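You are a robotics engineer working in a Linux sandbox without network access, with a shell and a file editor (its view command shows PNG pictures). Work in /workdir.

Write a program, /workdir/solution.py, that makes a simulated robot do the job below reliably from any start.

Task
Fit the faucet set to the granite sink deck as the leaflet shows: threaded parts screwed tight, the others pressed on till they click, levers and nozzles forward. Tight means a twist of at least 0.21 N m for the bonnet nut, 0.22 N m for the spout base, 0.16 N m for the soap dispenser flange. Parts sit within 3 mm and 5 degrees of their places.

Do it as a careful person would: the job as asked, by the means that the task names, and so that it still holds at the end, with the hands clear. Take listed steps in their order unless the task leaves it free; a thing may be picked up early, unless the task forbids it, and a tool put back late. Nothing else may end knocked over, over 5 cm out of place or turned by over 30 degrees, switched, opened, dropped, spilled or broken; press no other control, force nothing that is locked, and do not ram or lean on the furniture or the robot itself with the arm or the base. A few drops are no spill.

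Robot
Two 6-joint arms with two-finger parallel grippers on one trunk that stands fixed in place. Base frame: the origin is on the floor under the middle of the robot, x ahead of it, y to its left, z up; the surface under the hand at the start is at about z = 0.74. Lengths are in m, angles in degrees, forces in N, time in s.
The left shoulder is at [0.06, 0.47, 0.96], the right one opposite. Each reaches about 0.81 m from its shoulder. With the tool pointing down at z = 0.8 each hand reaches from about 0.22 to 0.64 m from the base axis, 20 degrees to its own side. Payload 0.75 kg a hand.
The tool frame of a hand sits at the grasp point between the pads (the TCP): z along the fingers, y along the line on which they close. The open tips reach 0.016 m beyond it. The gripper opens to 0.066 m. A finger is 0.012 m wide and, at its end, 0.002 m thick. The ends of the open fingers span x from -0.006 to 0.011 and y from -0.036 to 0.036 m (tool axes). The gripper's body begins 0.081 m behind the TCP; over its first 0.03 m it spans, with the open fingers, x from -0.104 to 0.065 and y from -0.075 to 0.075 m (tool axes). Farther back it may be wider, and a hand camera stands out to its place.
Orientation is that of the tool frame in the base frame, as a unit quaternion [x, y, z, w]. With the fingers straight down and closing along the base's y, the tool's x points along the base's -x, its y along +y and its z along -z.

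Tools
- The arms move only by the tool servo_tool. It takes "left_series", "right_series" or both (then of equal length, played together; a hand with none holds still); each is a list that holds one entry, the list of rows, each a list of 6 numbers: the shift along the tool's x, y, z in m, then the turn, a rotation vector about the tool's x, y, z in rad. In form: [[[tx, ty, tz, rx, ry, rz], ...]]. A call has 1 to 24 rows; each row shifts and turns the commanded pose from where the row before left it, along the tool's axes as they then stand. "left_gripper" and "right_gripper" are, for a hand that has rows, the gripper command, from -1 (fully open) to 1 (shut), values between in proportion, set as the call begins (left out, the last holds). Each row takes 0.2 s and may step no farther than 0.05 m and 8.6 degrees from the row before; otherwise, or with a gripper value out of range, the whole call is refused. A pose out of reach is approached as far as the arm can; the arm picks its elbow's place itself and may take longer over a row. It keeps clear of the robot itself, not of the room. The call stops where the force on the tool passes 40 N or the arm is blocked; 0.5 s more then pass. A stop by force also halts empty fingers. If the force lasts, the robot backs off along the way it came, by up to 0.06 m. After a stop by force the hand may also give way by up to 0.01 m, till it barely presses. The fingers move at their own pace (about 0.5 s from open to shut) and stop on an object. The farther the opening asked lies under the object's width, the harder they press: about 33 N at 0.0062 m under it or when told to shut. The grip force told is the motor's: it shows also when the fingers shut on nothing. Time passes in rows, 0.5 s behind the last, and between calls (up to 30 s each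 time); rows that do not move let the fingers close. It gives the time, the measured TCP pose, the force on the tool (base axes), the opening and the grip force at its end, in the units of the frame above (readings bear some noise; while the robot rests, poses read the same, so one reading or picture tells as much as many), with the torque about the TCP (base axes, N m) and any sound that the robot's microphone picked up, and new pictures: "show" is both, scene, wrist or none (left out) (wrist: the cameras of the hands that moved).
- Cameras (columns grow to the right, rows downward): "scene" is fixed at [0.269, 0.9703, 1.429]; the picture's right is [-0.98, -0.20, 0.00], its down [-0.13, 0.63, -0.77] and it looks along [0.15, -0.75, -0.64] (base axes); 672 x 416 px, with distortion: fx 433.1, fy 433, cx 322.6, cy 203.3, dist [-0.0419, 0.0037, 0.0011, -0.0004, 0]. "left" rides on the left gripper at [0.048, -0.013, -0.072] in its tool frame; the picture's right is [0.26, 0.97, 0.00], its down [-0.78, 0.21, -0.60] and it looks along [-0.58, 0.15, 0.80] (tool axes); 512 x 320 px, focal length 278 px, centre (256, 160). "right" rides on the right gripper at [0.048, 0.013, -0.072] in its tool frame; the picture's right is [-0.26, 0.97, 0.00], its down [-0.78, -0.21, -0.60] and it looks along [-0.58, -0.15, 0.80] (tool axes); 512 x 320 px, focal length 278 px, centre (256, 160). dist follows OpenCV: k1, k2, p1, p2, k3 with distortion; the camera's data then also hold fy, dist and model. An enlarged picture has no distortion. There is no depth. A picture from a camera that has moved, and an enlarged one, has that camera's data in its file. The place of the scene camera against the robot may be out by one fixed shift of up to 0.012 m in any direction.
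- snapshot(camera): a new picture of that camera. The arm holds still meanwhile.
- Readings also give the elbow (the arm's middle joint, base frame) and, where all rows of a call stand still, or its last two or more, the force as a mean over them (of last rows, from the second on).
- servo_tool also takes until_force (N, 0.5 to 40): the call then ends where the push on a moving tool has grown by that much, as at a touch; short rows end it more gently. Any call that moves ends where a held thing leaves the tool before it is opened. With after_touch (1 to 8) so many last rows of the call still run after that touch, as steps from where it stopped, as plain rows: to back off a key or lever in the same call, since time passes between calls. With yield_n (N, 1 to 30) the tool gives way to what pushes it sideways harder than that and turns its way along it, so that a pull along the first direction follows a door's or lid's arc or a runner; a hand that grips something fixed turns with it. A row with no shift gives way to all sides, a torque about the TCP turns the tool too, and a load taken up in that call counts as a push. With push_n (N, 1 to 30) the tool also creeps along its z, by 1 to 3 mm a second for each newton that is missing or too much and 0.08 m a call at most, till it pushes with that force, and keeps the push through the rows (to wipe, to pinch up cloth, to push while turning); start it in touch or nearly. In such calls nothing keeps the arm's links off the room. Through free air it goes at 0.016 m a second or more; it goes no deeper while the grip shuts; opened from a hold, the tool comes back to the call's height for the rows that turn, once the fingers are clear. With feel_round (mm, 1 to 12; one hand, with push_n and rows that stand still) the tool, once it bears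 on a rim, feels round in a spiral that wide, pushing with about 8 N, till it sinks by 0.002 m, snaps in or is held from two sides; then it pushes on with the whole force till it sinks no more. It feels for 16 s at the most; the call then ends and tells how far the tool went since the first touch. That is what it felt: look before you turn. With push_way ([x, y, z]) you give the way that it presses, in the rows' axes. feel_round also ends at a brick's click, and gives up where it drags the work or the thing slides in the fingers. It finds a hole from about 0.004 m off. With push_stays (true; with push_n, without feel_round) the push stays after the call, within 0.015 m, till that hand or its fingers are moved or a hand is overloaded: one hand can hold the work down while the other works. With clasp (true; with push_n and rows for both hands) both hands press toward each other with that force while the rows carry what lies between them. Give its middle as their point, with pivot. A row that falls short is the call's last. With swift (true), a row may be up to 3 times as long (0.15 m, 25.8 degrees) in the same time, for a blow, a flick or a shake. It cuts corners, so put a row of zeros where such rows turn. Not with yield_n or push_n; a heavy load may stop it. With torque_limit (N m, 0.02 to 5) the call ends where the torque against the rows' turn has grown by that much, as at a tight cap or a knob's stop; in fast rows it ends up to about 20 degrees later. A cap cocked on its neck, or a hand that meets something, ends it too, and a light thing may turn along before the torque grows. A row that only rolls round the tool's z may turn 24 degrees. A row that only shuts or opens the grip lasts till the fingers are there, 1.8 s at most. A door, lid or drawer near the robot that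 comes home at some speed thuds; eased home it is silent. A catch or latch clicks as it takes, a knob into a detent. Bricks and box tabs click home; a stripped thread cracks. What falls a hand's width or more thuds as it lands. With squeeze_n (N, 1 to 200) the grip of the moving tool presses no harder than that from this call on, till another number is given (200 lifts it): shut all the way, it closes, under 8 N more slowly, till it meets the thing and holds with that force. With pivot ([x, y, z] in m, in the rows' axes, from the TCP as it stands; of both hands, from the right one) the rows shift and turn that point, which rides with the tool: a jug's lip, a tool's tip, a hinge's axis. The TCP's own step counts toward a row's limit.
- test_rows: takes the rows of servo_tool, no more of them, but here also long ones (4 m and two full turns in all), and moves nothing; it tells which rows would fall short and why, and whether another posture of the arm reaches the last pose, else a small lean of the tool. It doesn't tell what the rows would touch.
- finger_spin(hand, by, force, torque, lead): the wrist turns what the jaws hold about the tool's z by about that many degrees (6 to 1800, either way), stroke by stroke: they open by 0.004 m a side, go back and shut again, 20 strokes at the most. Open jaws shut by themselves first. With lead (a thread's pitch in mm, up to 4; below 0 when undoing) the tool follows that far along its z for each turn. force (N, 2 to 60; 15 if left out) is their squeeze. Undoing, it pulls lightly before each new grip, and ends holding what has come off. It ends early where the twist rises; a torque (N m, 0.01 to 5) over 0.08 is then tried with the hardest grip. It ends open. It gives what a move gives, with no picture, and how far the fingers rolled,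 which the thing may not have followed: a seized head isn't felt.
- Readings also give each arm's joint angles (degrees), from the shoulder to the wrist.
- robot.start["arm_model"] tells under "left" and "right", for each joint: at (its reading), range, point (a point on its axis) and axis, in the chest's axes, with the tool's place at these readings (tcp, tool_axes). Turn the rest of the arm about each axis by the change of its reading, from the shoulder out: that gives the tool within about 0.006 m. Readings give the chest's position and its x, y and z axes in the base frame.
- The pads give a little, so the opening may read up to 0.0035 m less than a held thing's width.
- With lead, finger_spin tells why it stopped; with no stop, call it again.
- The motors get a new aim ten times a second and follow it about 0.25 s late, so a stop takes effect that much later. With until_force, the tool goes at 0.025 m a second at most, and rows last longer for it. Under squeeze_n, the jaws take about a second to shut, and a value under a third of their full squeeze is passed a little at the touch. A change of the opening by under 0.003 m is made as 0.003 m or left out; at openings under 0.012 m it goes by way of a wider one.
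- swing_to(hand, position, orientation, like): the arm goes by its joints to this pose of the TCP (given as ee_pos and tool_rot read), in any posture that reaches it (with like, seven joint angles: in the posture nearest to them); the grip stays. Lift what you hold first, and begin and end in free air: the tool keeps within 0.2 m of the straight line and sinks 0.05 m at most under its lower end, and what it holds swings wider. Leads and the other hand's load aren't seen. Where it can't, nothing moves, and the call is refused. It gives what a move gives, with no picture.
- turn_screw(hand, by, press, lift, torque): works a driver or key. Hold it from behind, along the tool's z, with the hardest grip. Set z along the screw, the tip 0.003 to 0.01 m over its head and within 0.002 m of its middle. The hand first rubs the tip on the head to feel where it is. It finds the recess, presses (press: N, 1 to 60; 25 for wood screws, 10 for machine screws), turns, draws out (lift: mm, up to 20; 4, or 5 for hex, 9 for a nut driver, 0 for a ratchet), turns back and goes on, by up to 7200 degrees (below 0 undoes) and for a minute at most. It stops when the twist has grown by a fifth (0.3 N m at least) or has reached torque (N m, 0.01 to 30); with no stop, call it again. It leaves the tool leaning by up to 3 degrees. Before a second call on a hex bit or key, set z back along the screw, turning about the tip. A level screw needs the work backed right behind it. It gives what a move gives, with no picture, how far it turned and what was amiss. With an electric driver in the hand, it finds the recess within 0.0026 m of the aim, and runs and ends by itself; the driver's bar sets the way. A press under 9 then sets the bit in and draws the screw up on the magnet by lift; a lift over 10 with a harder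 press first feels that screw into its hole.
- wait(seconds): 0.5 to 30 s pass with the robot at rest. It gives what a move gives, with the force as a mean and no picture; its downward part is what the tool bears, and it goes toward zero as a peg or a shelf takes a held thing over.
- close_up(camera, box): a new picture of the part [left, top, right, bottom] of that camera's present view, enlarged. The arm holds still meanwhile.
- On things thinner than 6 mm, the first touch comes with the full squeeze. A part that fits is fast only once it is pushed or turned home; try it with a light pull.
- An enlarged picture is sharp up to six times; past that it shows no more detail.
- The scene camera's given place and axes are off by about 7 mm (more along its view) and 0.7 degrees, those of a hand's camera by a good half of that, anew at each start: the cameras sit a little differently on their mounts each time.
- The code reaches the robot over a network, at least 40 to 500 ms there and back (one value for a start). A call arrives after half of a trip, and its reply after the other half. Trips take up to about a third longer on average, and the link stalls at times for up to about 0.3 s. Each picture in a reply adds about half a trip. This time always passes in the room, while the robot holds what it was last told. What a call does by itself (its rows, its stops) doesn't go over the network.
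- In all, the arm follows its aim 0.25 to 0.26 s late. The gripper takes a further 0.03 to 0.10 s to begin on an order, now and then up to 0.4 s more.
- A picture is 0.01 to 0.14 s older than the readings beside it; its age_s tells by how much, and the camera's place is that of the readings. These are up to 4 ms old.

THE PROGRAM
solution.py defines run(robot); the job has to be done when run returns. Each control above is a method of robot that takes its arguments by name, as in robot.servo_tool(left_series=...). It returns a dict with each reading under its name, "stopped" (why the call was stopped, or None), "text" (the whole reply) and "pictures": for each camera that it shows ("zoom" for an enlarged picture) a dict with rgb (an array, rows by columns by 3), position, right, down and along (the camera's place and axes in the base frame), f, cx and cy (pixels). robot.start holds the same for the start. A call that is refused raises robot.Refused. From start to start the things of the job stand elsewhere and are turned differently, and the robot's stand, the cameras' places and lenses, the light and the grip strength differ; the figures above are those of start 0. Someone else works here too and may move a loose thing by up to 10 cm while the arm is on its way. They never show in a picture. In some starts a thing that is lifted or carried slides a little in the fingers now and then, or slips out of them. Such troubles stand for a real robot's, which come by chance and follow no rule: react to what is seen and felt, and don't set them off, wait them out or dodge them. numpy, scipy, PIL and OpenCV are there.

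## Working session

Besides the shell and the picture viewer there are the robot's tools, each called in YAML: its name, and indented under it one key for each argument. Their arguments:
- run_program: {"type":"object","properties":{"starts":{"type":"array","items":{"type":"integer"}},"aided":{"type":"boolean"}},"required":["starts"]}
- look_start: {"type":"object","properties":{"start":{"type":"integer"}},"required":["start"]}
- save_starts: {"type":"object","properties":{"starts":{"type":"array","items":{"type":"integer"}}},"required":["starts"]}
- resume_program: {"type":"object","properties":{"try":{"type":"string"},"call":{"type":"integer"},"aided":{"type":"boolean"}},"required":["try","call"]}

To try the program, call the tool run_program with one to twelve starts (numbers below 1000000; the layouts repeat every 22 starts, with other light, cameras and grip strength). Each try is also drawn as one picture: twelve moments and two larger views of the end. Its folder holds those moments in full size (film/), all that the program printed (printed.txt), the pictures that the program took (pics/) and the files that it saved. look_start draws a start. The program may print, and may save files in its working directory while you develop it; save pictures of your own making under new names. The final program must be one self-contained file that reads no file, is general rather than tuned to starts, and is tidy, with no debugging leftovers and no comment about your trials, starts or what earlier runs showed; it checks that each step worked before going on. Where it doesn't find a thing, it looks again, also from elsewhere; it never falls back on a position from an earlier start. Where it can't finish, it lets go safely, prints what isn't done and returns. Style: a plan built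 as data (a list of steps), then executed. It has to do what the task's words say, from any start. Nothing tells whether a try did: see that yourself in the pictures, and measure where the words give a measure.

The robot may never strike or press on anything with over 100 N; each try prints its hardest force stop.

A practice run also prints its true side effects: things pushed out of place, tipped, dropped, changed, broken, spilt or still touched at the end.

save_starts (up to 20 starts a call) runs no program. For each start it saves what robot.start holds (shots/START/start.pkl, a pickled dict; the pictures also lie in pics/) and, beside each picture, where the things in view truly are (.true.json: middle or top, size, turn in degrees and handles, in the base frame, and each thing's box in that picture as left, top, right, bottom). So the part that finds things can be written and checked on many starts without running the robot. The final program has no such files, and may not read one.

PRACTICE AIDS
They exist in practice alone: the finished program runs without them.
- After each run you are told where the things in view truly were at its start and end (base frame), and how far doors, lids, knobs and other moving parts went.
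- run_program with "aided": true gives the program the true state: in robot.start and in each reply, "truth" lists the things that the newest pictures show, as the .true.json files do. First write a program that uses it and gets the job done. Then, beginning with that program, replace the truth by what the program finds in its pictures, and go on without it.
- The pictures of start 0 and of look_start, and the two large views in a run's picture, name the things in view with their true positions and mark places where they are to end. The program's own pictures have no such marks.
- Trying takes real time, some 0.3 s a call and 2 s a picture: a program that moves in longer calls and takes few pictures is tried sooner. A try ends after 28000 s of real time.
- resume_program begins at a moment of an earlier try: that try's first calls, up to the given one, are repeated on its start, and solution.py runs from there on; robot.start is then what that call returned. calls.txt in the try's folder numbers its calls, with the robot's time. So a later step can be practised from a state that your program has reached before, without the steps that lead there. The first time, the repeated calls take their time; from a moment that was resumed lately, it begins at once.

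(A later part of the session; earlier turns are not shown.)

```bash
cd /workdir && cat src/15_shapes.py src/20_view.py src/25_tmp.py
```

```text
# ---------------------------------------------------------------- shape models

def lathe(*profile, sides=48, pose=np.eye(4)):
    """Rings of a body of revolution (a prism, with few sides) and the finish between each two of them.

    The profile lists (radius, height) in mm, outward from the bottom and then up. A word among
    them names the finish from there on.
    """
    corners, finishes, finish = [], [], None
    for item in profile:
        if isinstance(item, str):
            finish = item
        else:
            corners.append(item)
            finishes.append(finish)
    radius, height = np.array(corners, float).T[..., None] * MM
    angles = (np.arange(sides) + 0.5) * 2 * math.pi / sides
    radius = radius / (math.cos(math.pi / sides) if sides < 8 else 1)
    return apply(pose, np.stack([radius * np.cos(angles), radius * np.sin(angles), height + 0 * angles], -1)), finishes[1:]


def block(finish, x, y, z):
    """A box between the given limits (mm)."""
    stretch = np.diag([(x[1] - x[0]) / 2, (y[1] - y[0]) / 2, 1, 1])
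    return lathe(finish, (0, z[0]), (1, z[0]), (1, z[1]), (0, z[1]), sides=4,
                 pose=shift(np.mean(x) * MM, np.mean(y) * MM) @ stretch)


def tube(finish, radius, path):
    """A round tube along a path of (x, z) in mm."""
    path = np.array(path, float)
    along = np.gradient(path, axis=0)
    frames = shift(path[:, 0] * MM, 0, path[:, 1] * MM) @ turn(1, np.arctan2(along[:, 0], along[:, 1]))
    rings = apply(frames, lathe(finish, (radius, 0))[0][0])
    ends = np.broadcast_to(frames[[0, -1], None, :3, 3], rings[:2].shape)
    return np.concatenate([ends[:1], rings, ends[1:]]), [finish] * (len(path) + 1)


def sideways(height, rise=0.0):
    """Pose for a branch that leaves the axis forward at a height (mm), rising by so many degrees."""
    return shift(z=height * MM) @ turn(1, (90 - rise) * DEG)


class Shape:
    """Edges, surface and volume of a thing made of several solids."""

    def __init__(self, *solids):
        corners = np.vstack([rings.reshape(-1, 3) for rings, _ in solids])
        self.low, self.high = corners.min(0), corners.max(0)
        self.middle, self.radius = (self.low + self.high) / 2, np.linalg.norm(self.high - self.low) / 2
        self.cell = max(0.8 * MM, self.radius / 110)
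        self.spacing = 1.6 * self.cell
        edges, faces = [], []
        for rings, finishes in solids:
            after, finishes = np.roll(rings, -1, 1), np.array(finishes)
            normals = unit(np.cross(after[1:] - rings[:-1], rings[1:] - after[:-1]))
            painted = finishes[1:] != finishes[:-1]
            for k in range(len(finishes)):
                edges.append(self.sample_edges(rings[k], rings[k + 1], normals[k], np.roll(normals[k], 1, 0), False))
                faces.append(self.sample_faces(rings[k:k + 2], after[k:k + 2], normals[k], finishes[k]))
                if k:
                    edges.append(self.sample_edges(rings[k], after[k], normals[k - 1], normals[k], painted[k - 1]))
        self.points, self.tangents, self.sides, self.sharp = map(np.concatenate, zip(*edges))
        surface, normals, finishes = map(np.concatenate, zip(*faces))
        cells = self.cells(surface)
        self.solid = np.zeros(cells.max(0) + 2, bool)
        self.solid[tuple(cells.T)] = True
        self.solid = ndimage.binary_fill_holes(self.solid)
        kept = np.unique(cells // 2, axis=0, return_index=True)[1]
        self.surface, self.normals, self.finishes = surface[kept], normals[kept], finishes[kept]
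        self.sparse = thinned(self.surface, 6 * MM)

    def sample_edges(self, starts, ends, one_side, other_side, painted):
        """Points along mesh edges, their directions, the normals on both sides, and which are always drawn."""
        steps = np.linalg.norm(ends - starts, axis=1) / self.spacing
        joined = np.allclose(starts[1:], ends[:-1])
        counts = np.diff(np.rint(np.cumsum(steps)), prepend=0) if joined else np.ceil(steps - 0.3)
        edge = np.repeat(np.arange(len(starts)), counts.astype(int))
        share = (np.arange(len(edge)) - np.searchsorted(edge, edge) + 0.5) / counts[edge]
        sharp = painted | ((one_side * other_side).sum(1) < math.cos(22 * DEG))
        return (starts[edge] + share[:, None] * (ends - starts)[edge], unit(ends - starts)[edge],
                np.stack([one_side, other_side], 1)[edge], sharp[edge])

    def sample_faces(self, firsts, seconds, normals, finish):
        def shares(lengths):
            return np.linspace(0, 1, int(np.linalg.norm(lengths, axis=-1).max() / self.cell * 1.2) + 2)[:, None, None, None]

        rims = firsts + shares(seconds - firsts) * (seconds - firsts)
        points = rims[:, 0] + shares(rims[:, 1] - rims[:, 0]) * (rims[:, 1] - rims[:, 0])
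        return points.reshape(-1, 3), np.broadcast_to(normals, points.shape).reshape(-1, 3), np.full(points.size // 3, finish)

    def cells(self, points):
        return np.floor((points - self.low) / self.cell + 1.5).astype(int)

    def hides(self, points, eye):
        """Which of the points lie behind or in this shape, as seen from the eye (all in its own frame)."""
        ways = eye - points + 1e-9
        limits = np.sort((np.array([self.low, self.high])[:, None] - points) / ways, 0)
        enter, leave = np.maximum(limits[0].max(1), 0), np.minimum(limits[1].min(1), 1)
        hidden = enter < leave
        shares = np.linspace(enter[hidden], leave[hidden], 40)[..., None]
        cells = self.cells(points[hidden] + shares * ways[hidden])
        hidden[hidden] = self.solid[cells[..., 0], cells[..., 1], cells[..., 2]].any(0)
        return hidden

    def outline(self, eye):
        """Indices of the edge points that are seen as edges from the eye."""
        facing = (self.sides @ unit(eye - self.points)[..., None])[..., 0] > 0
        drawn = np.flatnonzero(np.where(self.sharp, facing.any(1), facing[:, 0] != facing[:, 1]))
        return drawn[~self.hides(self.points[drawn] + 1.6 * self.cell * unit(self.sides[drawn].sum(1)), eye)]


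class Group:
    """Several (shape, pose) that are matched to pictures as one."""

    def __init__(self, members):
        self.members = members
        self.points = np.vstack([apply(pose, shape.points) for shape, pose in members])
        self.tangents = np.vstack([shape.tangents @ pose[:3, :3].T for shape, pose in members])
        self.firsts = np.cumsum([0] + [len(shape.points) for shape, _ in members])
        self.middle = (self.points.min(0) + self.points.max(0)) / 2

    def outline(self, eye):
        eyes = [apply(inverse(pose), eye[None])[0] for _, pose in self.members]
        drawn = np.concatenate([first + shape.outline(local) for first, (shape, _), local in zip(self.firsts, self.members, eyes)])
        for first, last, (shape, pose), local in zip(self.firsts, self.firsts[1:], self.members, eyes):
            points = self.points[drawn] + 3 * shape.cell * unit(eye - self.points[drawn])
            drawn = drawn[((drawn >= first) & (drawn < last)) | ~shape.hides(apply(inverse(pose), points), local)]
        return drawn


DECK_HEIGHT = 68 * MM
# Where the fittings stand along the deck, and where the tray and the stand hold their parts (mm).
STATIONS = {"air gap body": -200, "hot valve": -120, "spout stud": -40, "cold valve": 40, "sprayer hole": 120, "soap stud": 200}
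SLOTS = {"gasket": ("tray", 84.5, 0, 45), "button": ("tray", 23.5, 28, 29.5), "cartridge": ("tray", 32.5, 28, 28.3), "spout": ("stand", 85, 0, 7)}


def cartridge(colour):
    return Shape(lathe(colour, (0, 0), (6.8, 0), (8, 2), (8, 21), "brass", (11.5, 21), (11.5, 24), (6.3, 24), colour,
                       (6.3, 34.3), (5.2, 36), (4, 36), "brass", (4, 54.6), (2.9, 56), (0, 56)))


def lever(colour):
    return Shape(lathe("chrome", (0, 18), (4.5, 18), (4.5, 0), (15, 0), (15, 4.6), (14, 7.9), colour, (13.9, 12.3), "chrome",
                       (13.5, 30.2), (12, 32), (4.5, 32), (4.5, 23), (0, 23)),
                 lathe("chrome", (0, 10), (6, 10), (6, 16), (4.6, 22), "white", (6.4, 58), (2.2, 65), (0, 65), pose=sideways(21)))


def button(colour):
    return Shape(lathe(colour, (0, 0), (3, 0), (4, 1.5), (4, 8), (11, 8), (11, 16.2), (9.8, 17.6), (0, 19)))


def stud(radius, height, ring=None):
    foot = [ring, (0, 0), (15.8, 0), (15.8, 1), (radius, 1), "brass"] if ring else ["brass", (0, 0), (radius, 0)]
    return Shape(lathe(*foot, (radius, height - 1.6), (radius - 0.9, height), (radius - 3, height), (radius - 3, 2), (0, 2)))


def build_shapes():
    """All shapes stand on z = 0 with levers and nozzles along +x; the deck has its top at z = 0."""
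    bend = [(55 - 55 * math.cos(angle), 136 + 55 * math.sin(angle)) for angle in np.linspace(0, math.pi, 19)]
    grooves = [item for z in (13, 18, 23) for item in ((20.5, z), "groove", (20.5, z + 2), "chrome")]
    return {
        "deck": Shape(block("stone", (-45, 45), (-240, 240), (-30, 0)), block("stone", (-55, 55), (-178, -142), (-68, -30)),
                      block("stone", (-55, 55), (142, 178), (-68, -30))),
        "air gap body": Shape(lathe("white", (0, 0), (15, 0), (15, 32), (13.8, 34), (11.8, 34), (11.8, 20), (5.1, 20),
                                    (5.1, 32), (3.4, 32), (3.4, 20), (0, 20))),
        "hot valve": stud(12, 22, "red"), "cold valve": stud(12, 22, "blue"), "spout stud": stud(13, 25), "soap stud": stud(10, 15),
        "sprayer hole": Shape(lathe("stone", (17, 0), (15, 0), (15, -30), (17, -30))),
        "tray": Shape(block("wood", (-124, 124), (-48, 48), (0, 38))),
        "stand": Shape(block("wood", (-124, 124), (-43.5, 43.5), (0, 38))),
        "leaflet": Shape(block("white", (0, 300), (-225, 225), (-6, 0))),
        "gasket": Shape(lathe("black", (20, 0), (26, 0), (26, 3), (14, 3), (14, 0), (20, 0))),
        "red cartridge": cartridge("red"), "blue cartridge": cartridge("blue"),
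        "hot lever": lever("red"), "cold lever": lever("blue"), "red button": button("red"), "blue button": button("blue"),
        "spout base": Shape(lathe("chrome", (13.5, 12), (13.5, 0), (26, 0), (26, 3.6), (20, 9), (18, 11.5), (18, 33.7), (15.1, 40),
                                  (11.6, 40), (10, 37.5), (10, 26), (13.5, 26), (13.5, 12))),
        "nut": Shape(lathe("brass", (12, 0), (16, 0), (16, 14.5), (14.5, 16), (9, 16), sides=6),
                     lathe("brass", (12, 16), (7, 16), (7, 12), (13, 12), (13, 0), (14, 0))),
        "escutcheon": Shape(lathe("chrome", (20, 15), (20, 0), (25.8, 0), (25.8, 2.6), (23.1, 6), (22.5, 29), (18, 35.8), (7, 36),
                                  (7, 32.4), (20, 28), (20, 15))),
        "cap": Shape(lathe("white", (0, 12), (15.7, 12), (15.7, 0), (17.7, 0), (17.7, 14.8), (16.7, 16), (0, 16))),
        "cover": Shape(lathe("chrome", (0, 50), (18.5, 50), (18.5, 0), (20.5, 0), *grooves, (20.5, 51), (19.8, 53.4), (18.2, 55.2),
                             (16, 56.4), (9, 57.7), (0, 58))),
        "flange": Shape(lathe("chrome", (10.5, 8), (10.5, 0), (21, 0), (21, 2.8), (16.3, 7.4), (15, 21.8), (12.9, 24), (7.7, 24),
                              (6.7, 22), (6.7, 16), (10.5, 16), (10.5, 8))),
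        "holder": Shape(lathe("black", (10.5, 20), (10.5, 0), (12, 0), (14, 2.5), (14, 14), (21.7, 14), (21.7, 17), (17, 21), (15.4, 40),
                              (11.7, 40), (10.7, 38), (10.5, 20))),
        "pump": Shape(lathe("white", (0, 0), (2.6, 0), (2.6, 16), (6, 22), (6, 52), (11, 52), (11, 61), (3.5, 61), (3.5, 77),
                            (2.6, 78), (0, 78))),
        "pump head": Shape(lathe("chrome", (0, 12), (4, 12), (4, 0), (11.5, 0), (11.5, 20), (9.8, 21.7), (0, 22.5)),
                           tube("chrome", 3.4, [(9, 17), (40, 18.6), (43.5, 18.8), (46, 17.8), (53.5, 13.5)])),
        "sprayer": Shape(lathe("black", (0, 0), (8, 0), (10, 3), (10, 30), "chrome", (13, 30), (12.2, 50), (13.3, 76), (13.4, 109),
                               (11, 110), (0, 111)),
                         lathe("chrome", (0, 0), (9, 0), (15.1, 29.5), (13.2, 29.5), "black", (13.2, 30.5), (0, 30.5),
                               pose=sideways(97, -7)),
                         block("black", (-18, -10), (-5.5, 5.5), (61, 106))),
        "spout": Shape(lathe("brass", (0, 0), (7.5, 0), (9, 2.5), (9, 30.5), "chrome", (13.4, 30.5), (13.4, 39.5), (10, 44.5), (0, 44.5)),
                       tube("chrome", 10, [(0, 42), (0, 127), *bend, (110, 127), (110, 123)]),
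                       lathe("chrome", (0, 108.2), (11.4, 108.2), (11.4, 125.5), (0, 125.5), pose=shift(x=110 * MM))),
    }
# ---------------------------------------------------------------- pictures and self-calibration

# Unknown errors of one arm and their likely size: joint offsets, sag under load, play, camera shift and turn.
ERROR_SPREAD = np.r_[np.array([3, 3, 3, 4, 4, 4]) * DEG, np.array([1e-3, 0.1, 0.1, 0.2, 0.2, 1e-3]) * DEG,
                     np.array([1e-3, 0.1, 1e-3, 0.1, 0.1, 0.1]) * DEG, [3 * MM] * 3, [0.5 * DEG] * 3]

# One finger as convex pieces in the tool frame, from levels of (z, least x, greatest x, thickness) in mm.
FINGER_LEVELS = [(16.5, -2, 8, 2), (0, -9, 12, 8), (-35, -23, 20, 19), (-47, -28, 27, 24), (-58, -27, 21, 26)]
FINGER = [np.array([(x, y, z) for z, low, high, thickness in pair for x in (low, high) for y in (0, thickness)]) * MM
          for pair in zip(FINGER_LEVELS, FINGER_LEVELS[1:])]


class View:
    """A picture from a hand camera, with the camera's true place."""

    def __init__(self, arm, picture):
        self.arm, self.read, self.gap = arm, arm.read.copy(), arm.gap
        self.rgb = np.ascontiguousarray(picture["rgb"])
        self.focal = picture["f"]
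        self.centre = np.array([picture["cx"], picture["cy"]]) - 0.5
        self.size = np.array(self.rgb.shape[1::-1])
        given = shift(*picture["position"])
        given[:3, :3] = Rotation.from_matrix(np.array([picture[k] for k in ("right", "down", "along")]).T).as_matrix()
        self.mount = inverse(arm.chain(self.read)[-1]) @ given
        self.locate()
        self.clear = self.free_of_fingers()

    def locate(self):
        """Places the camera by the arm's present calibration."""
        self.q = self.read + self.arm.reading_error(self.read)
        self.tool = self.arm.chain(self.q)[-1]
        self.pose = self.tool @ self.mount @ from_step(self.arm.errors[18:])
        self.eye = self.pose[:3, 3]

    def project(self, points):
        """Pixels and depths of points."""
        local = (points - self.eye) @ self.pose[:3, :3]
        depth = np.maximum(local[..., 2], 1e-3)
        return local[..., :2] / depth[..., None] * self.focal + self.centre, depth

    def rays(self, pixels):
        flat = (pixels - self.centre) / self.focal
        return np.concatenate([flat, np.ones_like(flat[..., :1])], -1) @ self.pose[:3, :3].T

    def within(self, frame):
        """This view with its camera placed in another frame."""
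        moved = copy.copy(self)
        moved.pose = inverse(frame) @ self.pose
        moved.eye = moved.pose[:3, 3]
        return moved

    def with_gap(self, gap):
        """This view with the fingers at another opening."""
        changed = copy.copy(self)
        changed.gap = gap
        changed.locate()
        changed.clear = changed.free_of_fingers()
        return changed

    def enlarged(self, points):
        """A close-up of the points, taken from the same place."""
        pixels = np.clip(self.project(points)[0], 0, self.size)
        half = np.maximum(np.ptp(pixels, axis=0) / self.size * 0.55 + 0.03, 1 / 12).max() * self.size
        if half[0] > 0.36 * self.size[0]:
            return self
        middle = np.clip((pixels.min(0) + pixels.max(0)) / 2, half, self.size - half)
        box = np.rint(np.r_[middle - half, middle + half]).astype(int).tolist()
        return View(self.arm, self.arm.robot.close_up(camera=self.arm.name, box=box)["pictures"]["zoom"])

    def free_of_fingers(self):
        mask = np.ones(self.rgb.shape[:2], np.uint8)
        for side, piece in itertools.product((1, -1), FINGER):
            corners = (piece + [0, self.gap / 2, 0]) * [1, side, 1]
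            pixels = np.clip(self.project(apply(self.tool, corners))[0], -2e4, 2e4)
            cv2.fillConvexPoly(mask, cv2.convexHull(pixels.astype(np.int32)), 0)
        return cv2.erode(mask, np.ones((1, int(self.focal / 25)), np.uint8), borderValue=1) & cv2.erode(
            mask, np.ones((int(self.focal / 25), 1), np.uint8), borderValue=1)

    def shows(self, points, others=()):
        """Which points are in the picture, with no finger and none of the other (shape, pose) in front."""
        pixels = np.rint(self.project(points)[0])
        seen = ((pixels >= 3) & (pixels < self.size - 3)).all(-1)
        seen[seen] = self.clear[tuple(pixels[seen].astype(int).T[::-1])]
        for shape, pose in others:
            if seen.any():
                local = inverse(pose)
                seen[seen] = ~shape.hides(apply(local, points[seen] + 2.5 * MM * unit(self.eye - points[seen])),
                                          apply(local, self.eye[None])[0])
        return seen

    def sensitivity(self):
        """Shift and turn of the camera for a unit of each error of its arm (6 x errors)."""
        pivots, axes, _ = self.arm.axes(self.q)
        joints = np.vstack([np.cross(axes, self.eye - pivots).T, axes.T])
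        loads = self.arm.loads(self.read)
        return np.hstack([joints, joints * loads, joints * np.tanh(loads / 0.05), np.kron(np.eye(2), self.pose[:3, :3])])


class Calibration:
    """Finds the errors of both arms by bundle adjustment of the features that their pictures share."""

    def __init__(self, arms):
        self.arms, self.views, self.features, self.links = arms, [], [], []
        self.sift = cv2.SIFT_create(900, contrastThreshold=0.02, enable_precise_upscale=True)
        self.points = np.zeros((0, 3))

    def add(self, view):
        spots, marks = self.sift.detectAndCompute(cv2.cvtColor(view.rgb, cv2.COLOR_RGB2GRAY), view.clear)
        flat = (np.reshape([spot.pt for spot in spots], (-1, 2)) - view.centre) / view.focal
        marks = np.sqrt(marks / marks.sum(1, keepdims=True)) if spots else None
        for index, (other, (other_flat, other_marks)) in enumerate(zip(self.views, self.features)):
            if min(len(flat), len(other_flat)) < 20 or view.pose[:3, 2] @ other.pose[:3, 2] < 0.6 or np.linalg.norm(view.eye - other.eye) > 0.4:
                continue
            likeness = marks @ other_marks.T
            best = likeness.argmax(1)
            first, second = np.sqrt(np.maximum(2 + 2 * np.partition(-likeness, 1, axis=1)[:, :2], 0)).T
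            mine = np.flatnonzero((first < 0.78 * second) & (likeness.argmax(0)[best] == np.arange(len(best))))
            if len(mine) < 14:
                continue
            _, agree = cv2.findEssentialMat(flat[mine], other_flat[best[mine]], np.eye(3), cv2.RANSAC, 0.999, 0.8 / view.focal)
            if agree is not None and agree.sum() >= 12:
                self.links += [((len(self.views), a), (index, best[a])) for a in mine[agree[:, 0] > 0]]
        self.views.append(view)
        self.features.append((flat, marks))

    def tracks(self):
        """Lists of (view, feature) that show one point."""
        groups = {}
        for a, b in self.links:
            first, second = groups.setdefault(a, [a]), groups.setdefault(b, [b])
            if first is not second:
                first += second
                groups.update((member, first) for member in second)
        return [group for member, group in groups.items()
                if member == group[0] and len({view for view, _ in group}) == len(group) >= 3]

    def adjust(self, rounds=40):
        """Returns whether the errors are known well enough now."""
        tracks = self.tracks()
        if not tracks:
            return False
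        seen_in = np.array([view for track in tracks for view, _ in track])
        point_of = np.repeat(np.arange(len(tracks)), [len(track) for track in tracks])
        flat = np.array([self.features[view][0][feature] for track in tracks for view, feature in track])
        focal, count, points = self.views[0].focal, len(ERROR_SPREAD), None
        stiffness = np.tile(ERROR_SPREAD, 2) ** -2.0

        def per_point(values):
            return np.add.reduceat(values, np.flatnonzero(np.diff(point_of, prepend=-1)))

        for step in range(rounds):
            poses = np.array([view.pose for view in self.views])[seen_in]
            eyes, axes = poses[:, :3, 3], poses[:, :3, :3]
            if points is None:
                rays = (axes @ np.c_[flat, np.ones(len(flat))][..., None])[..., 0]
                reach = np.clip((TABLE + 0.04 - eyes[:, 2]) / np.minimum(rays[:, 2], -0.2), 0.1, 0.6)
                points = per_point(eyes + rays * reach[:, None]) / np.bincount(point_of)[:, None]
            offsets = points[point_of] - eyes
            local = (offsets[:, None] @ axes)[:, 0]
            depth = np.maximum(local[:, 2:], 0.03)
            miss = (local[:, :2] / depth - flat) * focal
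            distance = np.linalg.norm(miss, axis=1)
            weight = 1 / np.hypot(1, distance / max(0.6, 30 * 0.8 ** step))
            by_point = (np.swapaxes(axes[:, :, :2], 1, 2) - (local[:, :2] / depth)[..., None] * axes[:, None, :, 2])
            by_point *= (focal * weight / depth[:, 0])[:, None, None]
            by_camera = np.concatenate([-by_point, np.cross(by_point, offsets[:, None])], 2)
            effects = np.zeros((len(self.views), 6, 2 * count))
            for effect, view in zip(effects, self.views):
                first = self.arms.index(view.arm) * count
                effect[:, first:first + count] = view.sensitivity()
            by_error = by_camera @ effects[seen_in]
            miss *= weight[:, None]
            across = np.swapaxes(by_point, 1, 2)
            softness = np.linalg.inv(per_point(across @ by_point) + np.eye(3) * (1 + 1e3 * 0.7 ** step))
            coupling, pull = per_point(across @ by_error), per_point(across @ miss[..., None])
            rows, carried = by_error.reshape(-1, 2 * count), (softness @ coupling).reshape(-1, 2 * count)
            errors = np.concatenate([arm.errors for arm in self.arms])
            information = rows.T @ rows - coupling.reshape(-1, 2 * count).T @ carried + np.diag(stiffness)
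            change = -np.linalg.solve(information, rows.T @ miss.ravel() - carried.T @ pull.ravel() + stiffness * errors)
            points = points - (softness @ (pull + coupling @ change[:, None]))[..., 0]
            for arm, values in zip(self.arms, (errors + change).reshape(2, count)):
                arm.errors = values
            for view in self.views:
                view.locate()
        self.points = points[per_point(1 * (distance < 1)) >= 3]
        doubt = np.sqrt(np.diag(np.linalg.inv(information))).reshape(2, count)
        return np.median(distance) < 0.6 and doubt[:, 18:21].max() < 0.75 * MM
TABLE=0.74
```

```bash
cd /workdir && cat src/30_fit.py src/40_scene.py src/45_find.py
```

```text
# ---------------------------------------------------------------- fitting shapes to pictures

PRIOR = 0.004


def gradients(rgb):
    """Colour gradients along the columns and rows, and the strength at which an edge stands out of the grain."""
    smooth = np.sqrt(cv2.GaussianBlur(rgb.astype(np.float32), (0, 0), 0.7) + 6)
    along_x, along_y = cv2.Sobel(smooth, cv2.CV_32F, 1, 0, scale=1 / 8), cv2.Sobel(smooth, cv2.CV_32F, 0, 1, scale=1 / 8)
    return along_x, along_y, 0.08 + 2 * float(np.percentile(np.sqrt((along_x ** 2 + along_y ** 2).sum(2)), 25))


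def edge_field(along_x, along_y, floor):
    """Edge strength from 0 to 1 as complex numbers that point at twice the angle of the edge's normal."""
    xx, yy, xy = (along_x ** 2).sum(2), (along_y ** 2).sum(2), (along_x * along_y).sum(2)
    return np.dstack([xx - yy, 2 * xy]) / (xx + yy + floor ** 2)[..., None]


def look_up(image, pixels):
    """Interpolates an image at an array of pixels (rows x columns x 2)."""
    return cv2.remap(image, pixels.astype(np.float32), None, cv2.INTER_LINEAR)


class Sighting:
    """The edges of a shape that a view shows, and the picture around them at about grain metres a pixel."""

    def __init__(self, shape, pose, view, grain, others, margin, most):
        self.view = view
        index = shape.outline(apply(inverse(pose), view.eye[None])[0])
        seen = index[view.shows(apply(pose, shape.points[index]), others)]
        self.share = len(seen) / len(index) if len(seen) >= 12 else 0
        if not self.share:
            return
        seen = seen[::len(seen) // most + 1]
        self.local, self.tangents = shape.points[seen], shape.tangents[seen]
        pixels, depth = view.project(apply(pose, self.local))
        self.scale = min(1, np.median(depth) / view.focal / grain)
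        self.grain = np.median(depth) / view.focal / self.scale
        self.corner = np.maximum(pixels.min(0) - margin / self.scale, 0).astype(int)
        right, bottom = (pixels.max(0) + margin / self.scale).astype(int)
        crop = view.rgb[self.corner[1]:bottom, self.corner[0]:right]
        self.gradients = gradients(cv2.resize(crop, None, fx=self.scale, fy=self.scale, interpolation=cv2.INTER_AREA))

    def pixels(self, points):
        return (self.view.project(points)[0] - self.corner + 0.5) * self.scale - 0.5

    def place(self, poses):
        """Points, pixels and image normals of the edges."""
        points = apply(poses, self.local)
        pixels = self.pixels(points)
        along = unit(self.pixels(apply(poses, self.local + 0.1 * MM * self.tangents)) - pixels)
        return points, pixels, along[..., ::-1] * [1, -1]

    def rate(self, poses):
        """How well the edges match at each of many poses."""
        _, pixels, normals = self.place(poses)
        found = look_up(cv2.GaussianBlur(edge_field(*self.gradients), (0, 0), 0.7), pixels)
        return (found[..., 0] * (normals[..., 0] ** 2 - normals[..., 1] ** 2) + found[..., 1] * 2 * normals.prod(-1)).mean(-1)

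    def search(self, pose, frame):
        """Edges of the picture within 5 pixels across each edge point (offsets and strengths), and how a
        step of the pose in the frame moves the points that way."""
        points, pixels, normals = self.place(pose)
        offsets = np.arange(-5, 5.1, 0.5)
        spots = pixels[:, None] + offsets[:, None] * normals[:, None]
        along_x, along_y = (look_up(image, spots) for image in self.gradients[:2])
        nx, ny = normals.T[..., None, None]
        across = np.linalg.norm(along_x * nx + along_y * ny, axis=2)
        before, here, after = across[:, :-2], across[:, 1:-1], across[:, 2:]
        peak = (here > before) & (here >= after)
        offsets = offsets[1:-1] + peak * 0.25 * (before - after) / np.minimum(before - 2 * here + after, -1e-9)
        strength = peak * np.maximum(here - 2 * np.linalg.norm(along_y * nx - along_x * ny, axis=2)[:, 1:-1], 0) ** 2
        moves = np.concatenate([np.broadcast_to(frame[:3, None, :3].transpose(2, 1, 0), (3,) + points.shape),
                                np.cross(frame[:3, :3].T[:, None], points - frame[:3, 3])])
        effect = ((self.pixels(points + 1e-5 * moves) - pixels) * normals).sum(-1).T / 1e-5
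        return offsets, strength / (strength + self.gradients[2] ** 2), effect


def sightings(shape, pose, views, grain, others=(), margin=8, most=500):
    found = [Sighting(shape, pose, view, grain, others, margin, most) for view in views]
    return [sighting for sighting in found if sighting.share]


def refine(shape, pose, views, spread, frame=None, others=(), grains=(0.7, 0.35), expected=None):
    """Fits a pose to the views and returns it with the share of its edges that were found.

    The spread gives the likely shift (mm) and turn (degrees) from the expected pose, along the frame's axes.
    """
    frame = shift(*apply(pose, shape.middle[None])[0]) if frame is None else frame
    stiffness = (np.array(spread) * np.repeat([MM, DEG], 3)) ** -2.0
    start = inverse(frame) @ (pose if expected is None else expected)
    step, score = to_step(inverse(frame) @ pose @ inverse(start)), 0.0
    for grain in grains:
        seen = sightings(shape, pose, views, grain * MM, others)
        if not seen:
            return pose, 0.0
        trust = np.concatenate([np.full(len(s.local), 25 * math.sqrt(s.share) / len(s.local) / (0.25 + (0.15 * MM / s.grain) ** 2))
                                for s in seen])
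        for widths in ((1.8, 1.3, 1.0), (1.0, 0.8, 0.7)):
            offsets, strength, effect = map(np.concatenate, zip(*[sighting.search(pose, frame) for sighting in seen]))
            change = np.zeros(6)
            for width in widths:
                match = strength * np.exp(-0.5 * ((offsets - (effect @ change)[:, None]) / width) ** 2)
                weights = match * (trust / (match.sum(1) + 0.15))[:, None]
                change = np.linalg.solve(effect.T * weights.sum(1) @ effect + np.diag(stiffness),
                                         effect.T @ (weights * offsets).sum(1) - stiffness * step)
            step += change
            pose = frame @ from_step(step) @ start
        score = score or np.average(match.max(1), weights=trust)
    return pose, score


def locate(shape, pose, views, spread, frame=None, others=(), tries=3, grain=0.9):
    """Like refine, but first searches all the poses within three times the spread."""
    frame = shift(*apply(pose, shape.middle[None])[0]) if frame is None else frame
    sizes = np.array(spread) * np.repeat([MM, DEG], 3)
    seen = sightings(shape, pose, views, grain * MM, others, 8 + 4 * max(spread[:3]) / grain, 160)
    if not seen:
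        return pose, 0.0
    points = apply(inverse(frame) @ pose, seen[0].local)
    moves = sizes * np.r_[1, 1, 1, [np.sqrt((np.cross(axis, points) ** 2).sum(1).mean()) for axis in np.eye(3)]]
    pitch = seen[0].grain * 1.3
    while np.prod(2 * np.floor(3 * moves / pitch) + 1) > 9000:
        pitch *= 1.1
    grid = np.stack(np.meshgrid(*[np.arange(-(3 * move // pitch), 3 * move // pitch + 1) * pitch / max(move, 1e-9)
                                  for move in moves]), -1).reshape(-1, 6)
    grid = grid[(grid ** 2).sum(1) < 11]
    poses = frame @ from_step(grid * sizes) @ inverse(frame) @ pose
    merit = np.average([s.rate(poses) for s in seen], 0, [s.share for s in seen]) - PRIOR * (grid ** 2).sum(1)
    fits = []
    for _ in range(tries):
        best = merit.argmax()
        fits.append(refine(shape, poses[best], views, spread, frame, others, expected=pose))
        merit[np.linalg.norm((grid - grid[best]) * moves, axis=1) < 2.5 * pitch] = -1
    return max(fits, key=lambda fit: fit[1] - PRIOR * ((to_step(inverse(frame) @ fit[0] @ inverse(pose) @ frame) / sizes) ** 2).sum())
# ---------------------------------------------------------------- what is where

@dataclass(eq=False)
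class Thing:
    kind: str
    shape: Shape
    pose: np.ndarray
    loose: bool = False

    @property
    def middle(self):
        return apply(self.pose, self.shape.middle[None])[0]

    def overlaps(self, other):
        """Whether much of one of the two lies in the same space as the other."""
        mine, theirs = (apply(thing.pose, thing.shape.sparse) for thing in (self, other))
        reach, share = (20 * MM, 0.1) if other.kind == "leaflet" else (6 * MM, 0.3)
        return (cKDTree(theirs).query(mine)[0] < reach).sum() > share * min(len(mine), len(theirs))


class Hand:
    """Points on the gripper, each with the index of the margin that it has to keep from things."""

    def __init__(self):
        grid = np.stack(np.meshgrid(*[np.linspace(0, 1, 24)] * 3), -1).reshape(-1, 3)
        u, v, w = grid[((grid == 0) | (grid == 1)).any(1)].T[..., None]
        finger = np.vstack([sum(share * ((1 - u) * ((1 - v) * level[0] + v * level[1]) + u * ((1 - v) * level[2] + v * level[3]))
                                for share, level in ((1 - w, piece[:4]), (w, piece[4:]))) for piece in FINGER])
        tip = np.vstack([FINGER[0][:4], thinned(finger[finger[:, 2] > -8 * MM], 3.5 * MM)])
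        root = thinned(finger[finger[:, 2] <= -8 * MM], 8 * MM)
        boxes = [((-24, 26), (-77, 77), (-104, -69)), ((26, 62), (-26, 26), (-100, -66)),
                 ((-120, -24), (-30, 30), (-144, -95)), ((-42, 22), (-34, 34), (-230, -104))]
        self.finger = np.vstack([tip, root])
        self.body = np.vstack([thinned(Shape(block("", *box)).surface, 16 * MM) for box in boxes])
        self.margins = np.r_[np.tile(np.repeat([0, 1], [len(tip), len(root)]), 2), np.full(len(self.body), 2)]

    def points(self, gap):
        finger = self.finger + [0, gap / 2, 0]
        return np.vstack([finger, finger * [1, -1, 1], self.body])


class Relief:
    """Height maps of the things on the table, grown by several margins."""

    CELL, CORNER, SIZE = 1.5 * MM, np.array([0.1, -0.85]), (620, 1160)

    def __init__(self, table, things, caution):
        self.table, self.margins = table, np.maximum(np.array([1.5, 4.5, 9, 18]) * caution, 1.5) * MM
        heights = np.zeros(self.SIZE, np.float32)
        for thing in things:
            points = apply(thing.pose, thing.shape.surface)
            np.maximum.at(heights, self.cells(points), points[:, 2])
        heights = cv2.morphologyEx(heights, cv2.MORPH_CLOSE, np.ones((5, 5)))
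        self.maps = np.array([margin + cv2.dilate(heights, cv2.getStructuringElement(
            cv2.MORPH_ELLIPSE, (2 * round(margin / self.CELL) + 1,) * 2)) for margin in self.margins])

    def cells(self, points):
        cells = np.clip(((points[..., :2] - self.CORNER) / self.CELL).astype(int), 0, np.array(self.SIZE) - 1)
        return cells[..., 0], cells[..., 1]

    def touches(self, points, margins):
        """Which points come closer to a thing than their margins."""
        return points[..., 2] < self.maps[(margins, *self.cells(points))]

    def crowding(self, points, margins, dip=0.5 * MM):
        """For each set of points: infinite if it hits something, else growing as it comes near things.

        The fingertips may be aimed into the table by the dip, since the arm gives way.
        """
        lowest = (points[..., 2] - self.margins[margins] - dip * (margins > 0)).min(-1) + self.margins[0] - self.table
        cost = 0.1 * np.sqrt(self.touches(points, margins + 1).sum(-1)) + np.maximum(1 - lowest / (2 * MM), 0)
        return np.where(self.touches(points, margins).any(-1) | (lowest < -dip), np.inf, cost)


class Scene:
    """The things on the table, its height, and points that span an area that is sure to be table."""

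    def __init__(self):
        self.shapes, self.hand = build_shapes(), Hand()
        self.things, self.table, self.area = [], TABLE, None

    def add(self, kind, pose, loose=False):
        self.things.append(Thing(kind, self.shapes[kind], pose, loose))
        return self.things[-1]

    def first(self, kind):
        return next(thing for thing in self.things if thing.kind == kind)

    def on_deck(self):
        return [thing for thing in self.things if not thing.loose]

    def assembly(self):
        return Group([(thing.shape, thing.pose) for thing in self.on_deck()])

    def relief(self, without=None, caution=1.0):
        return Relief(self.table, [thing for thing in self.things if thing is not without], caution)

    def around(self, point, *without):
        """(shape, pose) of the things that may hide a point."""
        return [(thing.shape, thing.pose) for thing in self.things
                if thing not in without and np.linalg.norm(thing.middle - point) < thing.shape.radius + 0.12]
# ---------------------------------------------------------------- finding things

MERIT = operator.itemgetter(0)


class Overview:
    """Level edges at each height over the table, as a map fused from many views."""

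    CELL, CORNER, SIZE = 2 * MM, np.array([0.14, -0.7]), (380, 780)

    def __init__(self, views, table):
        self.table, self.levels, self.layers = table, {}, []
        for view in views:
            along_x, along_y, floor = gradients(view.rgb)
            field = edge_field(along_x, along_y, 1.5 * floor) @ [1, 1j]
            rays = view.rays(np.indices(view.size).T)
            slope = -unit(rays)[..., 2]
            weight = view.clear * (slope > 0.5) * slope ** 4 / (view.eye[2] - table) ** 2
            tangents = 1j * np.sqrt(field)
            across = np.cross(rays, np.dstack([tangents.real, tangents.imag]) @ view.pose[:3, :2].T)[..., :2] @ [1, 1j]
            field = weight * np.abs(field) * np.exp(2j * np.angle(across))
            self.layers.append((view, cv2.GaussianBlur(np.dstack([field.real, field.imag, weight]), (0, 0), 0.6).astype(np.float16)))

    def blot_out(self, things):
        """Leaves out all that shows these things or is hidden by them."""
        self.levels = {}
        for (view, layer), thing in itertools.product(self.layers, things):
            pixels, depth = view.project(apply(thing.pose, thing.shape.sparse))
            if (depth > 0.05).any():
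                outline = cv2.convexHull(pixels[depth > 0.05].astype(np.int32))
                layer[cv2.fillConvexPoly(np.zeros(layer.shape[:2], np.uint8), outline, 1) > 0] = 0

    def level(self, index):
        """The map at a height of so many cells, as two planes like those of edge_field."""
        if index not in self.levels:
            total = np.zeros(self.SIZE + (3,), np.float32)
            plane = np.array([[0, self.CELL, self.CORNER[0]], [self.CELL, 0, self.CORNER[1]], [0, 0, self.table + index * self.CELL], [0, 0, 1]])
            for view, layer in self.layers:
                lens = np.array([[view.focal, 0, view.centre[0], 0], [0, view.focal, view.centre[1], 0], [0, 0, 1, 0]])
                total += cv2.warpPerspective(layer.astype(np.float32), lens @ inverse(view.pose) @ plane, self.SIZE[::-1], flags=cv2.WARP_INVERSE_MAP | 1)
            self.levels[index] = np.moveaxis(total[..., :2] / (total[..., 2:] + 3), -1, 0).copy()
        return self.levels[index]

    def search(self, shape, poses, count):
        """The best places for a shape, each in the best of several poses about the origin of the table."""
        best, choice = np.zeros(self.SIZE, np.float32), np.zeros(self.SIZE, int)
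        for number, pose in enumerate(poses):
            index = shape.outline(apply(inverse(pose), np.array([[0, 0, 0.2 + 4 * shape.radius]]))[0])
            index = np.random.default_rng(0).permutation(index[np.abs(shape.tangents[index] @ pose[2, :3]) < 0.5])[:110]
            cells = np.rint(apply(pose, shape.points[index]) / self.CELL).astype(int)
            ways = -(shape.tangents[index] @ pose[:2, :3].T @ [1, 1j]) ** 2 / len(index)
            pad = np.abs(cells[:, :2]).max(0)
            score = np.zeros(self.SIZE - 2 * pad, np.float32)
            for (x, y, z), way in zip(cells + [*pad, 0], ways):
                for plane, factor in zip(self.level(z), (way.real, way.imag)):
                    cv2.scaleAdd(plane[x:x + len(score), y:y + score.shape[1]], factor, score, score)
            score = np.pad(score, np.c_[pad, pad])
            choice[score > best] = number
            best = np.maximum(best, score)
        peaks = np.argwhere((best == ndimage.maximum_filter(best, 11)) & (best > 0))
        return [shift(*self.CORNER + np.array([x, y]) * self.CELL, self.table) @ poses[choice[x, y]]
                for x, y in peaks[np.argsort(-best[tuple(peaks.T)])[:count]]]


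def turned(shape, pose, period=2 * math.pi):
    """A pose at all headings within a period, in steps that move the shape by a few millimetres."""
    return list(turn(2, np.linspace(0, period, int(period * shape.radius / (4.4 * MM)) + 1, endpoint=False)) @ pose)


def best_views(views, points, others, count):
    """The views that show the points most fully and from nearest."""
    points = points[::len(points) // 40 + 1]
    merits = np.array([view.shows(points).mean() ** 2 / np.linalg.norm(view.eye - points.mean(0)) for view in views])
    for index in np.argsort(-merits)[:2 * count]:
        merits[index] *= views[index].shows(points, others).mean() / max(views[index].shows(points).mean(), 0.01)
    return [views[index] for index in np.argsort(-merits)[:count] if merits[index] > 0]


def colour_match(shape, pose, views, others):
    """From -1 to 1: how far the coloured faces have the colour of their finish."""
    verdicts = []
    for view in views:
        points = apply(pose, shape.surface)
        index = np.flatnonzero((shape.finishes != "chrome") & ((shape.normals @ pose[:3, :3].T * unit(view.eye - points)).sum(1) > 0.4))
        index = index[::len(index) // 300 + 1]
        index = index[view.shows(points[index], [(shape, pose), *others])]
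        red, green, blue = view.rgb[tuple(np.rint(view.project(points[index])[0]).astype(int).T[::-1])].T + 8.0
        tests = {"black": green < 75, "white": (green > 115) & (np.abs(np.log(red / blue)) < 0.45), "brass": red > 1.55 * blue,
                 "red": red > 1.3 * green, "blue": blue > 1.15 * green}
        verdicts += [(finish, test) for finish, passed in tests.items() for test in passed[shape.finishes[index] == finish]]
    shares = [np.mean([test for finish, test in verdicts if finish == name]) for name in {finish for finish, _ in verdicts}]
    return 2 * np.mean(shares) - 1 if shares else 0.0


def confirm(shape, pose, views, spread, others=(), count=7):
    """Fits a pose to the best of many views, and returns how well its edges and colours match there, and the pose."""
    views = best_views(views, apply(pose, shape.points), others, count)
    pose, _ = refine(shape, pose, views, spread, others=others, grains=(1.2, 0.8))
    seen = sightings(shape, pose, views, 0.8 * MM, others)
    match = np.average([s.rate(pose[None])[0] for s in seen], weights=[s.share for s in seen]) if seen else 0.0
    return match * (1 + 0.35 * colour_match(shape, pose, views, others) if isinstance(shape, Shape) else 1), pose
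```

```bash
cd /workdir && cat src/50_grasp.py src/60_route.py
```

```text
# ---------------------------------------------------------------- grasps

SPINS = np.arange(0, 360, 5) * DEG
PITCHES = np.arange(-170, 181, 10) * DEG


@dataclass(frozen=True)
class Grip:
    """A round or hexagonal stretch of a part's axis that the fingers may close on (mm, degrees)."""
    low: float
    high: float
    width: float
    opening: float = 0.0
    sides: int = 0
    cost: float = 0.0
    shut: float = 0.0
    depth: float = 9.0
    steepest: float = 62.0

    @property
    def gap(self):
        return min((self.opening or self.width + 16) * MM, GRIP_OPEN)

    def poses(self):
        """Tool poses in the part's frame, by spin about the stretch and pitch from its top."""
        length, pitch = self.high - self.low, PITCHES
        pad_z = 16.5 - np.minimum(min(length / 2, self.depth), max(self.depth, 9) - 3 * np.sin(pitch) ** 2)
        pad_x = 3 + np.clip(2 * np.sin(2 * pitch), -1, 1) * max(0, 5 - length / 3)
        corners = (16.5 - pad_z) * -np.cos(pitch) - (np.array([[-2], [8]]) - pad_x) * np.sin(pitch)
        middle = (self.low + self.high) / 2
        height = np.where(np.cos(pitch) > 0, np.maximum(middle, self.low - corners.min(0)), np.minimum(middle, self.high - corners.max(0)))
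        return turn(2, SPINS)[:, None] @ shift(z=height * MM) @ hand_down(0, pitch) @ shift(-pad_x * MM, 0, -pad_z * MM)


GRIPS = {
    "gasket": [Grip(-2, 5, 52, 66, shut=50), Grip(0, 3, 52, 66, cost=1, shut=50)],
    "cartridge": [Grip(27, 36, 12.6, 30)],
    "spout base": [Grip(14, 34, 36)],
    "nut": [Grip(2.5, 15, 32, sides=6)],
    "escutcheon": [Grip(10, 29, 45.5)],
    "lever": [Grip(14, 30, 27), Grip(20, 30, 27, cost=0.3)],
    "button": [Grip(10, 17, 22, 36)],
    "cap": [Grip(2.5, 15, 35.4)],
    "cover": [Grip(27, 51, 41)],
    "flange": [Grip(9, 22, 31)],
    "holder": [Grip(23, 40, 32)],
    "pump": [Grip(53.5, 61, 22, 32), Grip(63, 78, 7, 17, cost=0.3, depth=5), Grip(30, 50, 12, 22, cost=0.3),
             Grip(53.5, 61, 22, 31, cost=1.5, depth=3), Grip(30, 50, 12, 21, cost=1.5, depth=2.7)],
    "pump head": [Grip(3, 20, 23)],
    "sprayer": [Grip(34, 58, 24), Grip(60, 80, 25.5, cost=0.1), Grip(88, 106, 26.8, cost=0.2)],
    "spout": [Grip(low, low + 20, 20, 38, cost=low / 100, depth=12, steepest=82) for low in (52, 72, 92, 112)],
}
KEYED = ("lever", "pump head", "sprayer", "spout")

# How a part can rest on the table: the lean of its axis and its roll about it (degrees), and how unusual that is.
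STANDING, UPSIDE_DOWN = (0, 0, 0), (180, 0, 1)
RESTS = {
    "gasket": [STANDING],
    "cartridge": [STANDING, (79.6, 0, 1)],
    "spout base": [STANDING, (105, 0, 1), UPSIDE_DOWN],
    "nut": [STANDING, (90, 0, 1), UPSIDE_DOWN],
    "escutcheon": [STANDING, (97, 0, 1), UPSIDE_DOWN],
    "lever": [STANDING, (93.5, 82.5, 1), (93.5, -82.5, 1), (174, 0, 1)],
    "button": [STANDING, (45, 0, 1), UPSIDE_DOWN],
    "cap": [STANDING, (90, 0, 1), UPSIDE_DOWN],
    "cover": [STANDING, (90, 0, 0)],
    "flange": [STANDING, (107, 0, 1), UPSIDE_DOWN],
    "holder": [STANDING, (105, 0, 1), (56, 0, 1), UPSIDE_DOWN],
    "pump": [(81, 0, 0)],
    "pump head": [STANDING, (90, 81, 1), (90, -81, 1), UPSIDE_DOWN],
    "sprayer": [(89, 90, 0), (89, -90, 0)],
    "spout": [(91, 90, 1), (91, -90, 1)],
}


def family(kind):
    """The kind without its colour."""
    return kind.split(" ", 1)[1] if kind.startswith(("red ", "blue ", "hot ", "cold ")) else kind


class Grasps:
    """All the ways to hold one kind of part, as arrays by grip, spin and pitch."""

    def __init__(self, kind, shape, hand):
        self.hand, self.grips, self.keyed = hand, GRIPS[family(kind)], family(kind) in KEYED
        self.poses = np.array([grip.poses() for grip in self.grips])
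        self.rests = rest_poses(kind, shape)
        self.costs = np.zeros(self.poses.shape[:3])
        room = ndimage.distance_transform_edt(~np.pad(shape.solid, 14)) * shape.cell
        for grip, poses, costs in zip(self.grips, self.poses, self.costs):
            costs += grip.cost
            if kind == "spout":
                costs += np.where(np.abs(np.cos(SPINS)) < 0.6, (np.cos(SPINS) / 0.3) ** 2, np.inf)[:, None]
            if grip.sides:
                costs[np.abs(wrap(SPINS - math.pi / 2, 2 * math.pi / grip.sides)) > DEG] = np.inf
            points = np.vstack([hand.points(gap) - [0, 0, back] for gap in ((grip.width + 7) * MM, grip.gap) for back in (0, 15 * MM)])
            needed = np.tile(np.array([0.5, 0.5, 6])[hand.margins] * MM, 4)
            for spin in range(len(SPINS)) if self.keyed else [slice(None)]:
                cells = np.clip(shape.cells(apply(poses[spin if self.keyed else 0], points)) + 14, 0, np.array(room.shape) - 1)
                costs[spin] += np.where((room[tuple(np.moveaxis(cells, -1, 0))] < needed).any(-1), np.inf, 0)

    def rate(self, arm, pose, relief, budget=np.inf, any_spin=False):
        """Cost of each grasp for a part at this pose: infinite where the arm can't take and lift it within the budget."""
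        costs = self.costs.min(1, keepdims=True) + 0 * self.poses[..., 0, 0] if any_spin else self.costs.copy()
        costs[-self.poses[..., :3, 2] @ pose[2, :3] < math.cos(self.grips[0].steepest * DEG)] = np.inf
        index = costs < budget
        costs[index] += posture_costs(arm, pose @ self.poses[index])
        for k, grip in enumerate(self.grips):
            for gap, dip in ((grip.gap, 3.5 * MM), (grip.width * MM, 0.5 * MM)):
                for index in np.array_split(np.argwhere((costs < budget)[k]), 4):
                    points = apply(pose @ self.poses[(k, *index.T)], self.hand.points(gap))
                    costs[(k, *index.T)] += relief.crowding(points, self.hand.margins, dip) / 2
        return np.where(costs < budget, costs, np.inf)

    def shared(self, costs):
        """A round part may be turned in the hand at no cost, so any spin counts for all."""
        return costs if self.keyed else np.broadcast_to(costs.min(1, keepdims=True), costs.shape)


def posture_costs(arm, tools):
    """Infinite where the arm can't stand at the tool pose and just above it; else low for an easy posture."""
    q, above = arm.solve(tools), arm.solve(shift(z=0.05) @ tools)
    wrist = tools[..., :3, 3] - arm.hand * tools[..., :3, 2]
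    fine = arm.comfortable(q) & arm.comfortable(above) & (wrist[..., 0] > 0.16) & (np.abs(q[..., 3] - above[..., 3]) < 40 * DEG)
    bend = np.minimum(q[..., 2], above[..., 2]) - arm.crank
    cost = (((tools[..., 2, 0] + 0.35) / 0.6) ** 2 + (tools[..., 2, 1] / 0.5) ** 2 + (22 * DEG / bend) ** 3 + (20 * DEG / np.abs(q[..., 4])) ** 3
            + (q[..., 3] / (100 * DEG)) ** 4 + (q[..., 5] / (140 * DEG)) ** 4)
    return np.where(fine, cost, np.inf)


def rest_poses(kind, shape):
    """The poses in which a part lies on the plane z = 0 with its middle over the origin, each with how unusual it is."""
    poses = []
    for lean, roll, oddness in RESTS[family(kind)]:
        pose = turn(1, lean * DEG) @ turn(2, roll * DEG)
        middle = apply(pose, shape.middle[None])[0]
        poses.append((shift(-middle[0], -middle[1], -apply(pose, shape.points)[:, 2].min()) @ pose, oddness))
    return poses
# ---------------------------------------------------------------- routes

DETOUR = 2.5
HOPELESS = 60


@dataclass
class Move:
    """Take a part with this arm and grasp, and bring it to the pose."""
    cost: float
    arm: Arm
    grip: Grip
    grasp: np.ndarray
    pose: np.ndarray
    final: bool

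    def __lt__(self, other):
        return self.cost < other.cost


def stroke_costs(costs, steps):
    """Cost of starting at each spin and turning clockwise by so many steps of spin."""
    return np.mean([np.roll(costs, k, 1) for k in range(steps + 1)], 0)


class Router:
    """Chooses the arm and grasp that get a part to its goal, if need be by way of a free spot on the table."""

    def __init__(self, scene, arms):
        self.scene, self.arms, self.known = scene, arms, {}

    def grasps(self, thing):
        if thing.kind not in self.known:
            self.known[thing.kind] = Grasps(thing.kind, thing.shape, self.scene.hand)
        return self.known[thing.kind]

    def best(self, grasps, arm, taking, leaving, pose, final):
        """The cheapest move, given the costs of the grasps at both ends."""
        total = taking + grasps.shared(leaving)
        grip, spin, pitch = np.unravel_index(total.argmin(), total.shape)
        if not grasps.keyed:
            pose = pose @ turn(2, SPINS[leaving[grip, :, pitch].argmin()] - SPINS[spin])
        return Move(total.min(), arm, grasps.grips[grip], grasps.poses[grip, spin, pitch], pose, final)

    def spots(self, relief, radius):
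        """Free places among the things on the table, the roomiest first."""
        area = ConvexHull(self.scene.area).equations
        grid = np.stack(np.meshgrid(np.arange(0.27, 0.6, 0.006), np.arange(-0.5, 0.5, 0.006)), -1).reshape(-1, 2)
        grid = grid[(grid @ area[:, :2].T + area[:, 2] < -radius / 2).all(1)]
        room = cv2.distanceTransform((relief.maps[0] < relief.table).astype(np.uint8), cv2.DIST_L2, 5)[relief.cells(grid)] * relief.CELL
        spots = []
        for index in np.argsort(np.abs(grid[:, 1]) / 6 - np.minimum(room, radius + 0.04)):
            if room[index] > radius and all(np.linalg.norm(grid[index] - spot) > 0.045 for spot in spots):
                spots.append(grid[index])
        return spots[:24]

    def onward(self, grasps, pose, relief, finishing, budget):
        """Cost of taking a part up again from this pose and getting it home."""
        upright = pose[2, 2] > 0.99 and not grasps.keyed
        return min((grasps.rate(arm, pose, relief, budget - grasps.shared(costs), upright) + grasps.shared(costs)).min()
                   for arm, costs in finishing.items())

    def next_move(self, thing, goal, threaded=False):
        for caution in (1.0, 0.33):
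            move = self.search(thing, goal, threaded, self.scene.relief(thing, caution))
            if move.cost < HOPELESS:
                return move
        raise Failed(f"there is no way to bring the {thing.kind}")

    def search(self, thing, goal, threaded, relief):
        grasps = self.grasps(thing)
        taking = {arm: grasps.rate(arm, thing.pose, relief) for arm in self.arms}
        fitting = {arm: grasps.rate(arm, goal, relief, any_spin=not grasps.keyed) for arm in self.arms}
        if threaded:
            fitting = {arm: np.minimum(stroke_costs(costs, 12), stroke_costs(costs, 6) + 1.5) for arm, costs in fitting.items()}
        best = min(self.best(grasps, arm, taking[arm], fitting[arm], goal, True) for arm in self.arms)
        best.cost, finishing = min(best.cost, HOPELESS), dict(fitting)
        for angle in np.arange(-160, 181, 20) * DEG if thing.kind == "sprayer" else ():
            pose, detour = goal @ turn(2, angle), DETOUR + abs(angle)
            for arm in self.arms:
                leaving = grasps.rate(arm, pose, relief, best.cost - detour) + detour
                finishing[arm] = np.minimum(finishing[arm], leaving)
                best = min(best, self.best(grasps, arm, taking[arm], leaving, pose, True))
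        least = DETOUR + 1 + sum(min(costs.min() for costs in end.values()) for end in (taking, finishing))
        for pose, detour in self.stopovers(thing, relief):
            if best.cost <= least:
                break
            for arm in self.arms:
                budget = best.cost - detour - min(costs.min() for costs in finishing.values()) - grasps.shared(taking[arm])
                leaving = grasps.rate(arm, shift(z=2.5 * MM) @ pose, relief, budget, not grasps.keyed)
                move = self.best(grasps, arm, taking[arm], leaving + detour, pose, False)
                if move < best:
                    progress = angle_between(thing.pose[:3, 2], UP) - angle_between(pose[:3, 2], UP)
                    move.cost += min(self.onward(grasps, pose, relief, finishing, best.cost - move.cost), 30 - 5 * progress)
                    best = min(best, move)
        return best

    def next_turn(self, thing, goal):
        """The move that turns a part in its seat as far as it can towards its goal."""
        grasps, relief, moves = self.grasps(thing), self.scene.relief(thing), []
        angle = heading(inverse(thing.pose) @ goal)
        for arm in self.arms:
            worst = grasps.rate(arm, thing.pose, relief)
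            for turned in np.linspace(0, angle, int(abs(angle) / (15 * DEG)) + 2)[1:]:
                pose = thing.pose @ turn(2, turned)
                worst = np.maximum(worst, grasps.rate(arm, pose, relief, np.where(np.isfinite(worst), np.inf, 0)))
                moves.append(self.best(grasps, arm, worst, 10 * abs(angle - turned), pose, True))
        if min(moves).cost > HOPELESS:
            raise Failed(f"there is no way to turn the {thing.kind}")
        return min(moves)

    def stopovers(self, thing, relief):
        """Poses in which a part can be left on the table and taken anew, with the cost of doing so."""
        grasps = self.grasps(thing)
        for spot in self.spots(relief, 0.02):
            for rest, oddness in grasps.rests:
                for yaw in SPINS[::6] if grasps.keyed or abs(rest[2, 2]) < 0.99 else [0]:
                    pose = shift(*spot, relief.table) @ turn(2, yaw) @ rest
                    if not relief.touches(apply(pose, thing.shape.sparse), 2).any():
                        yield pose, DETOUR + 2 * oddness
```

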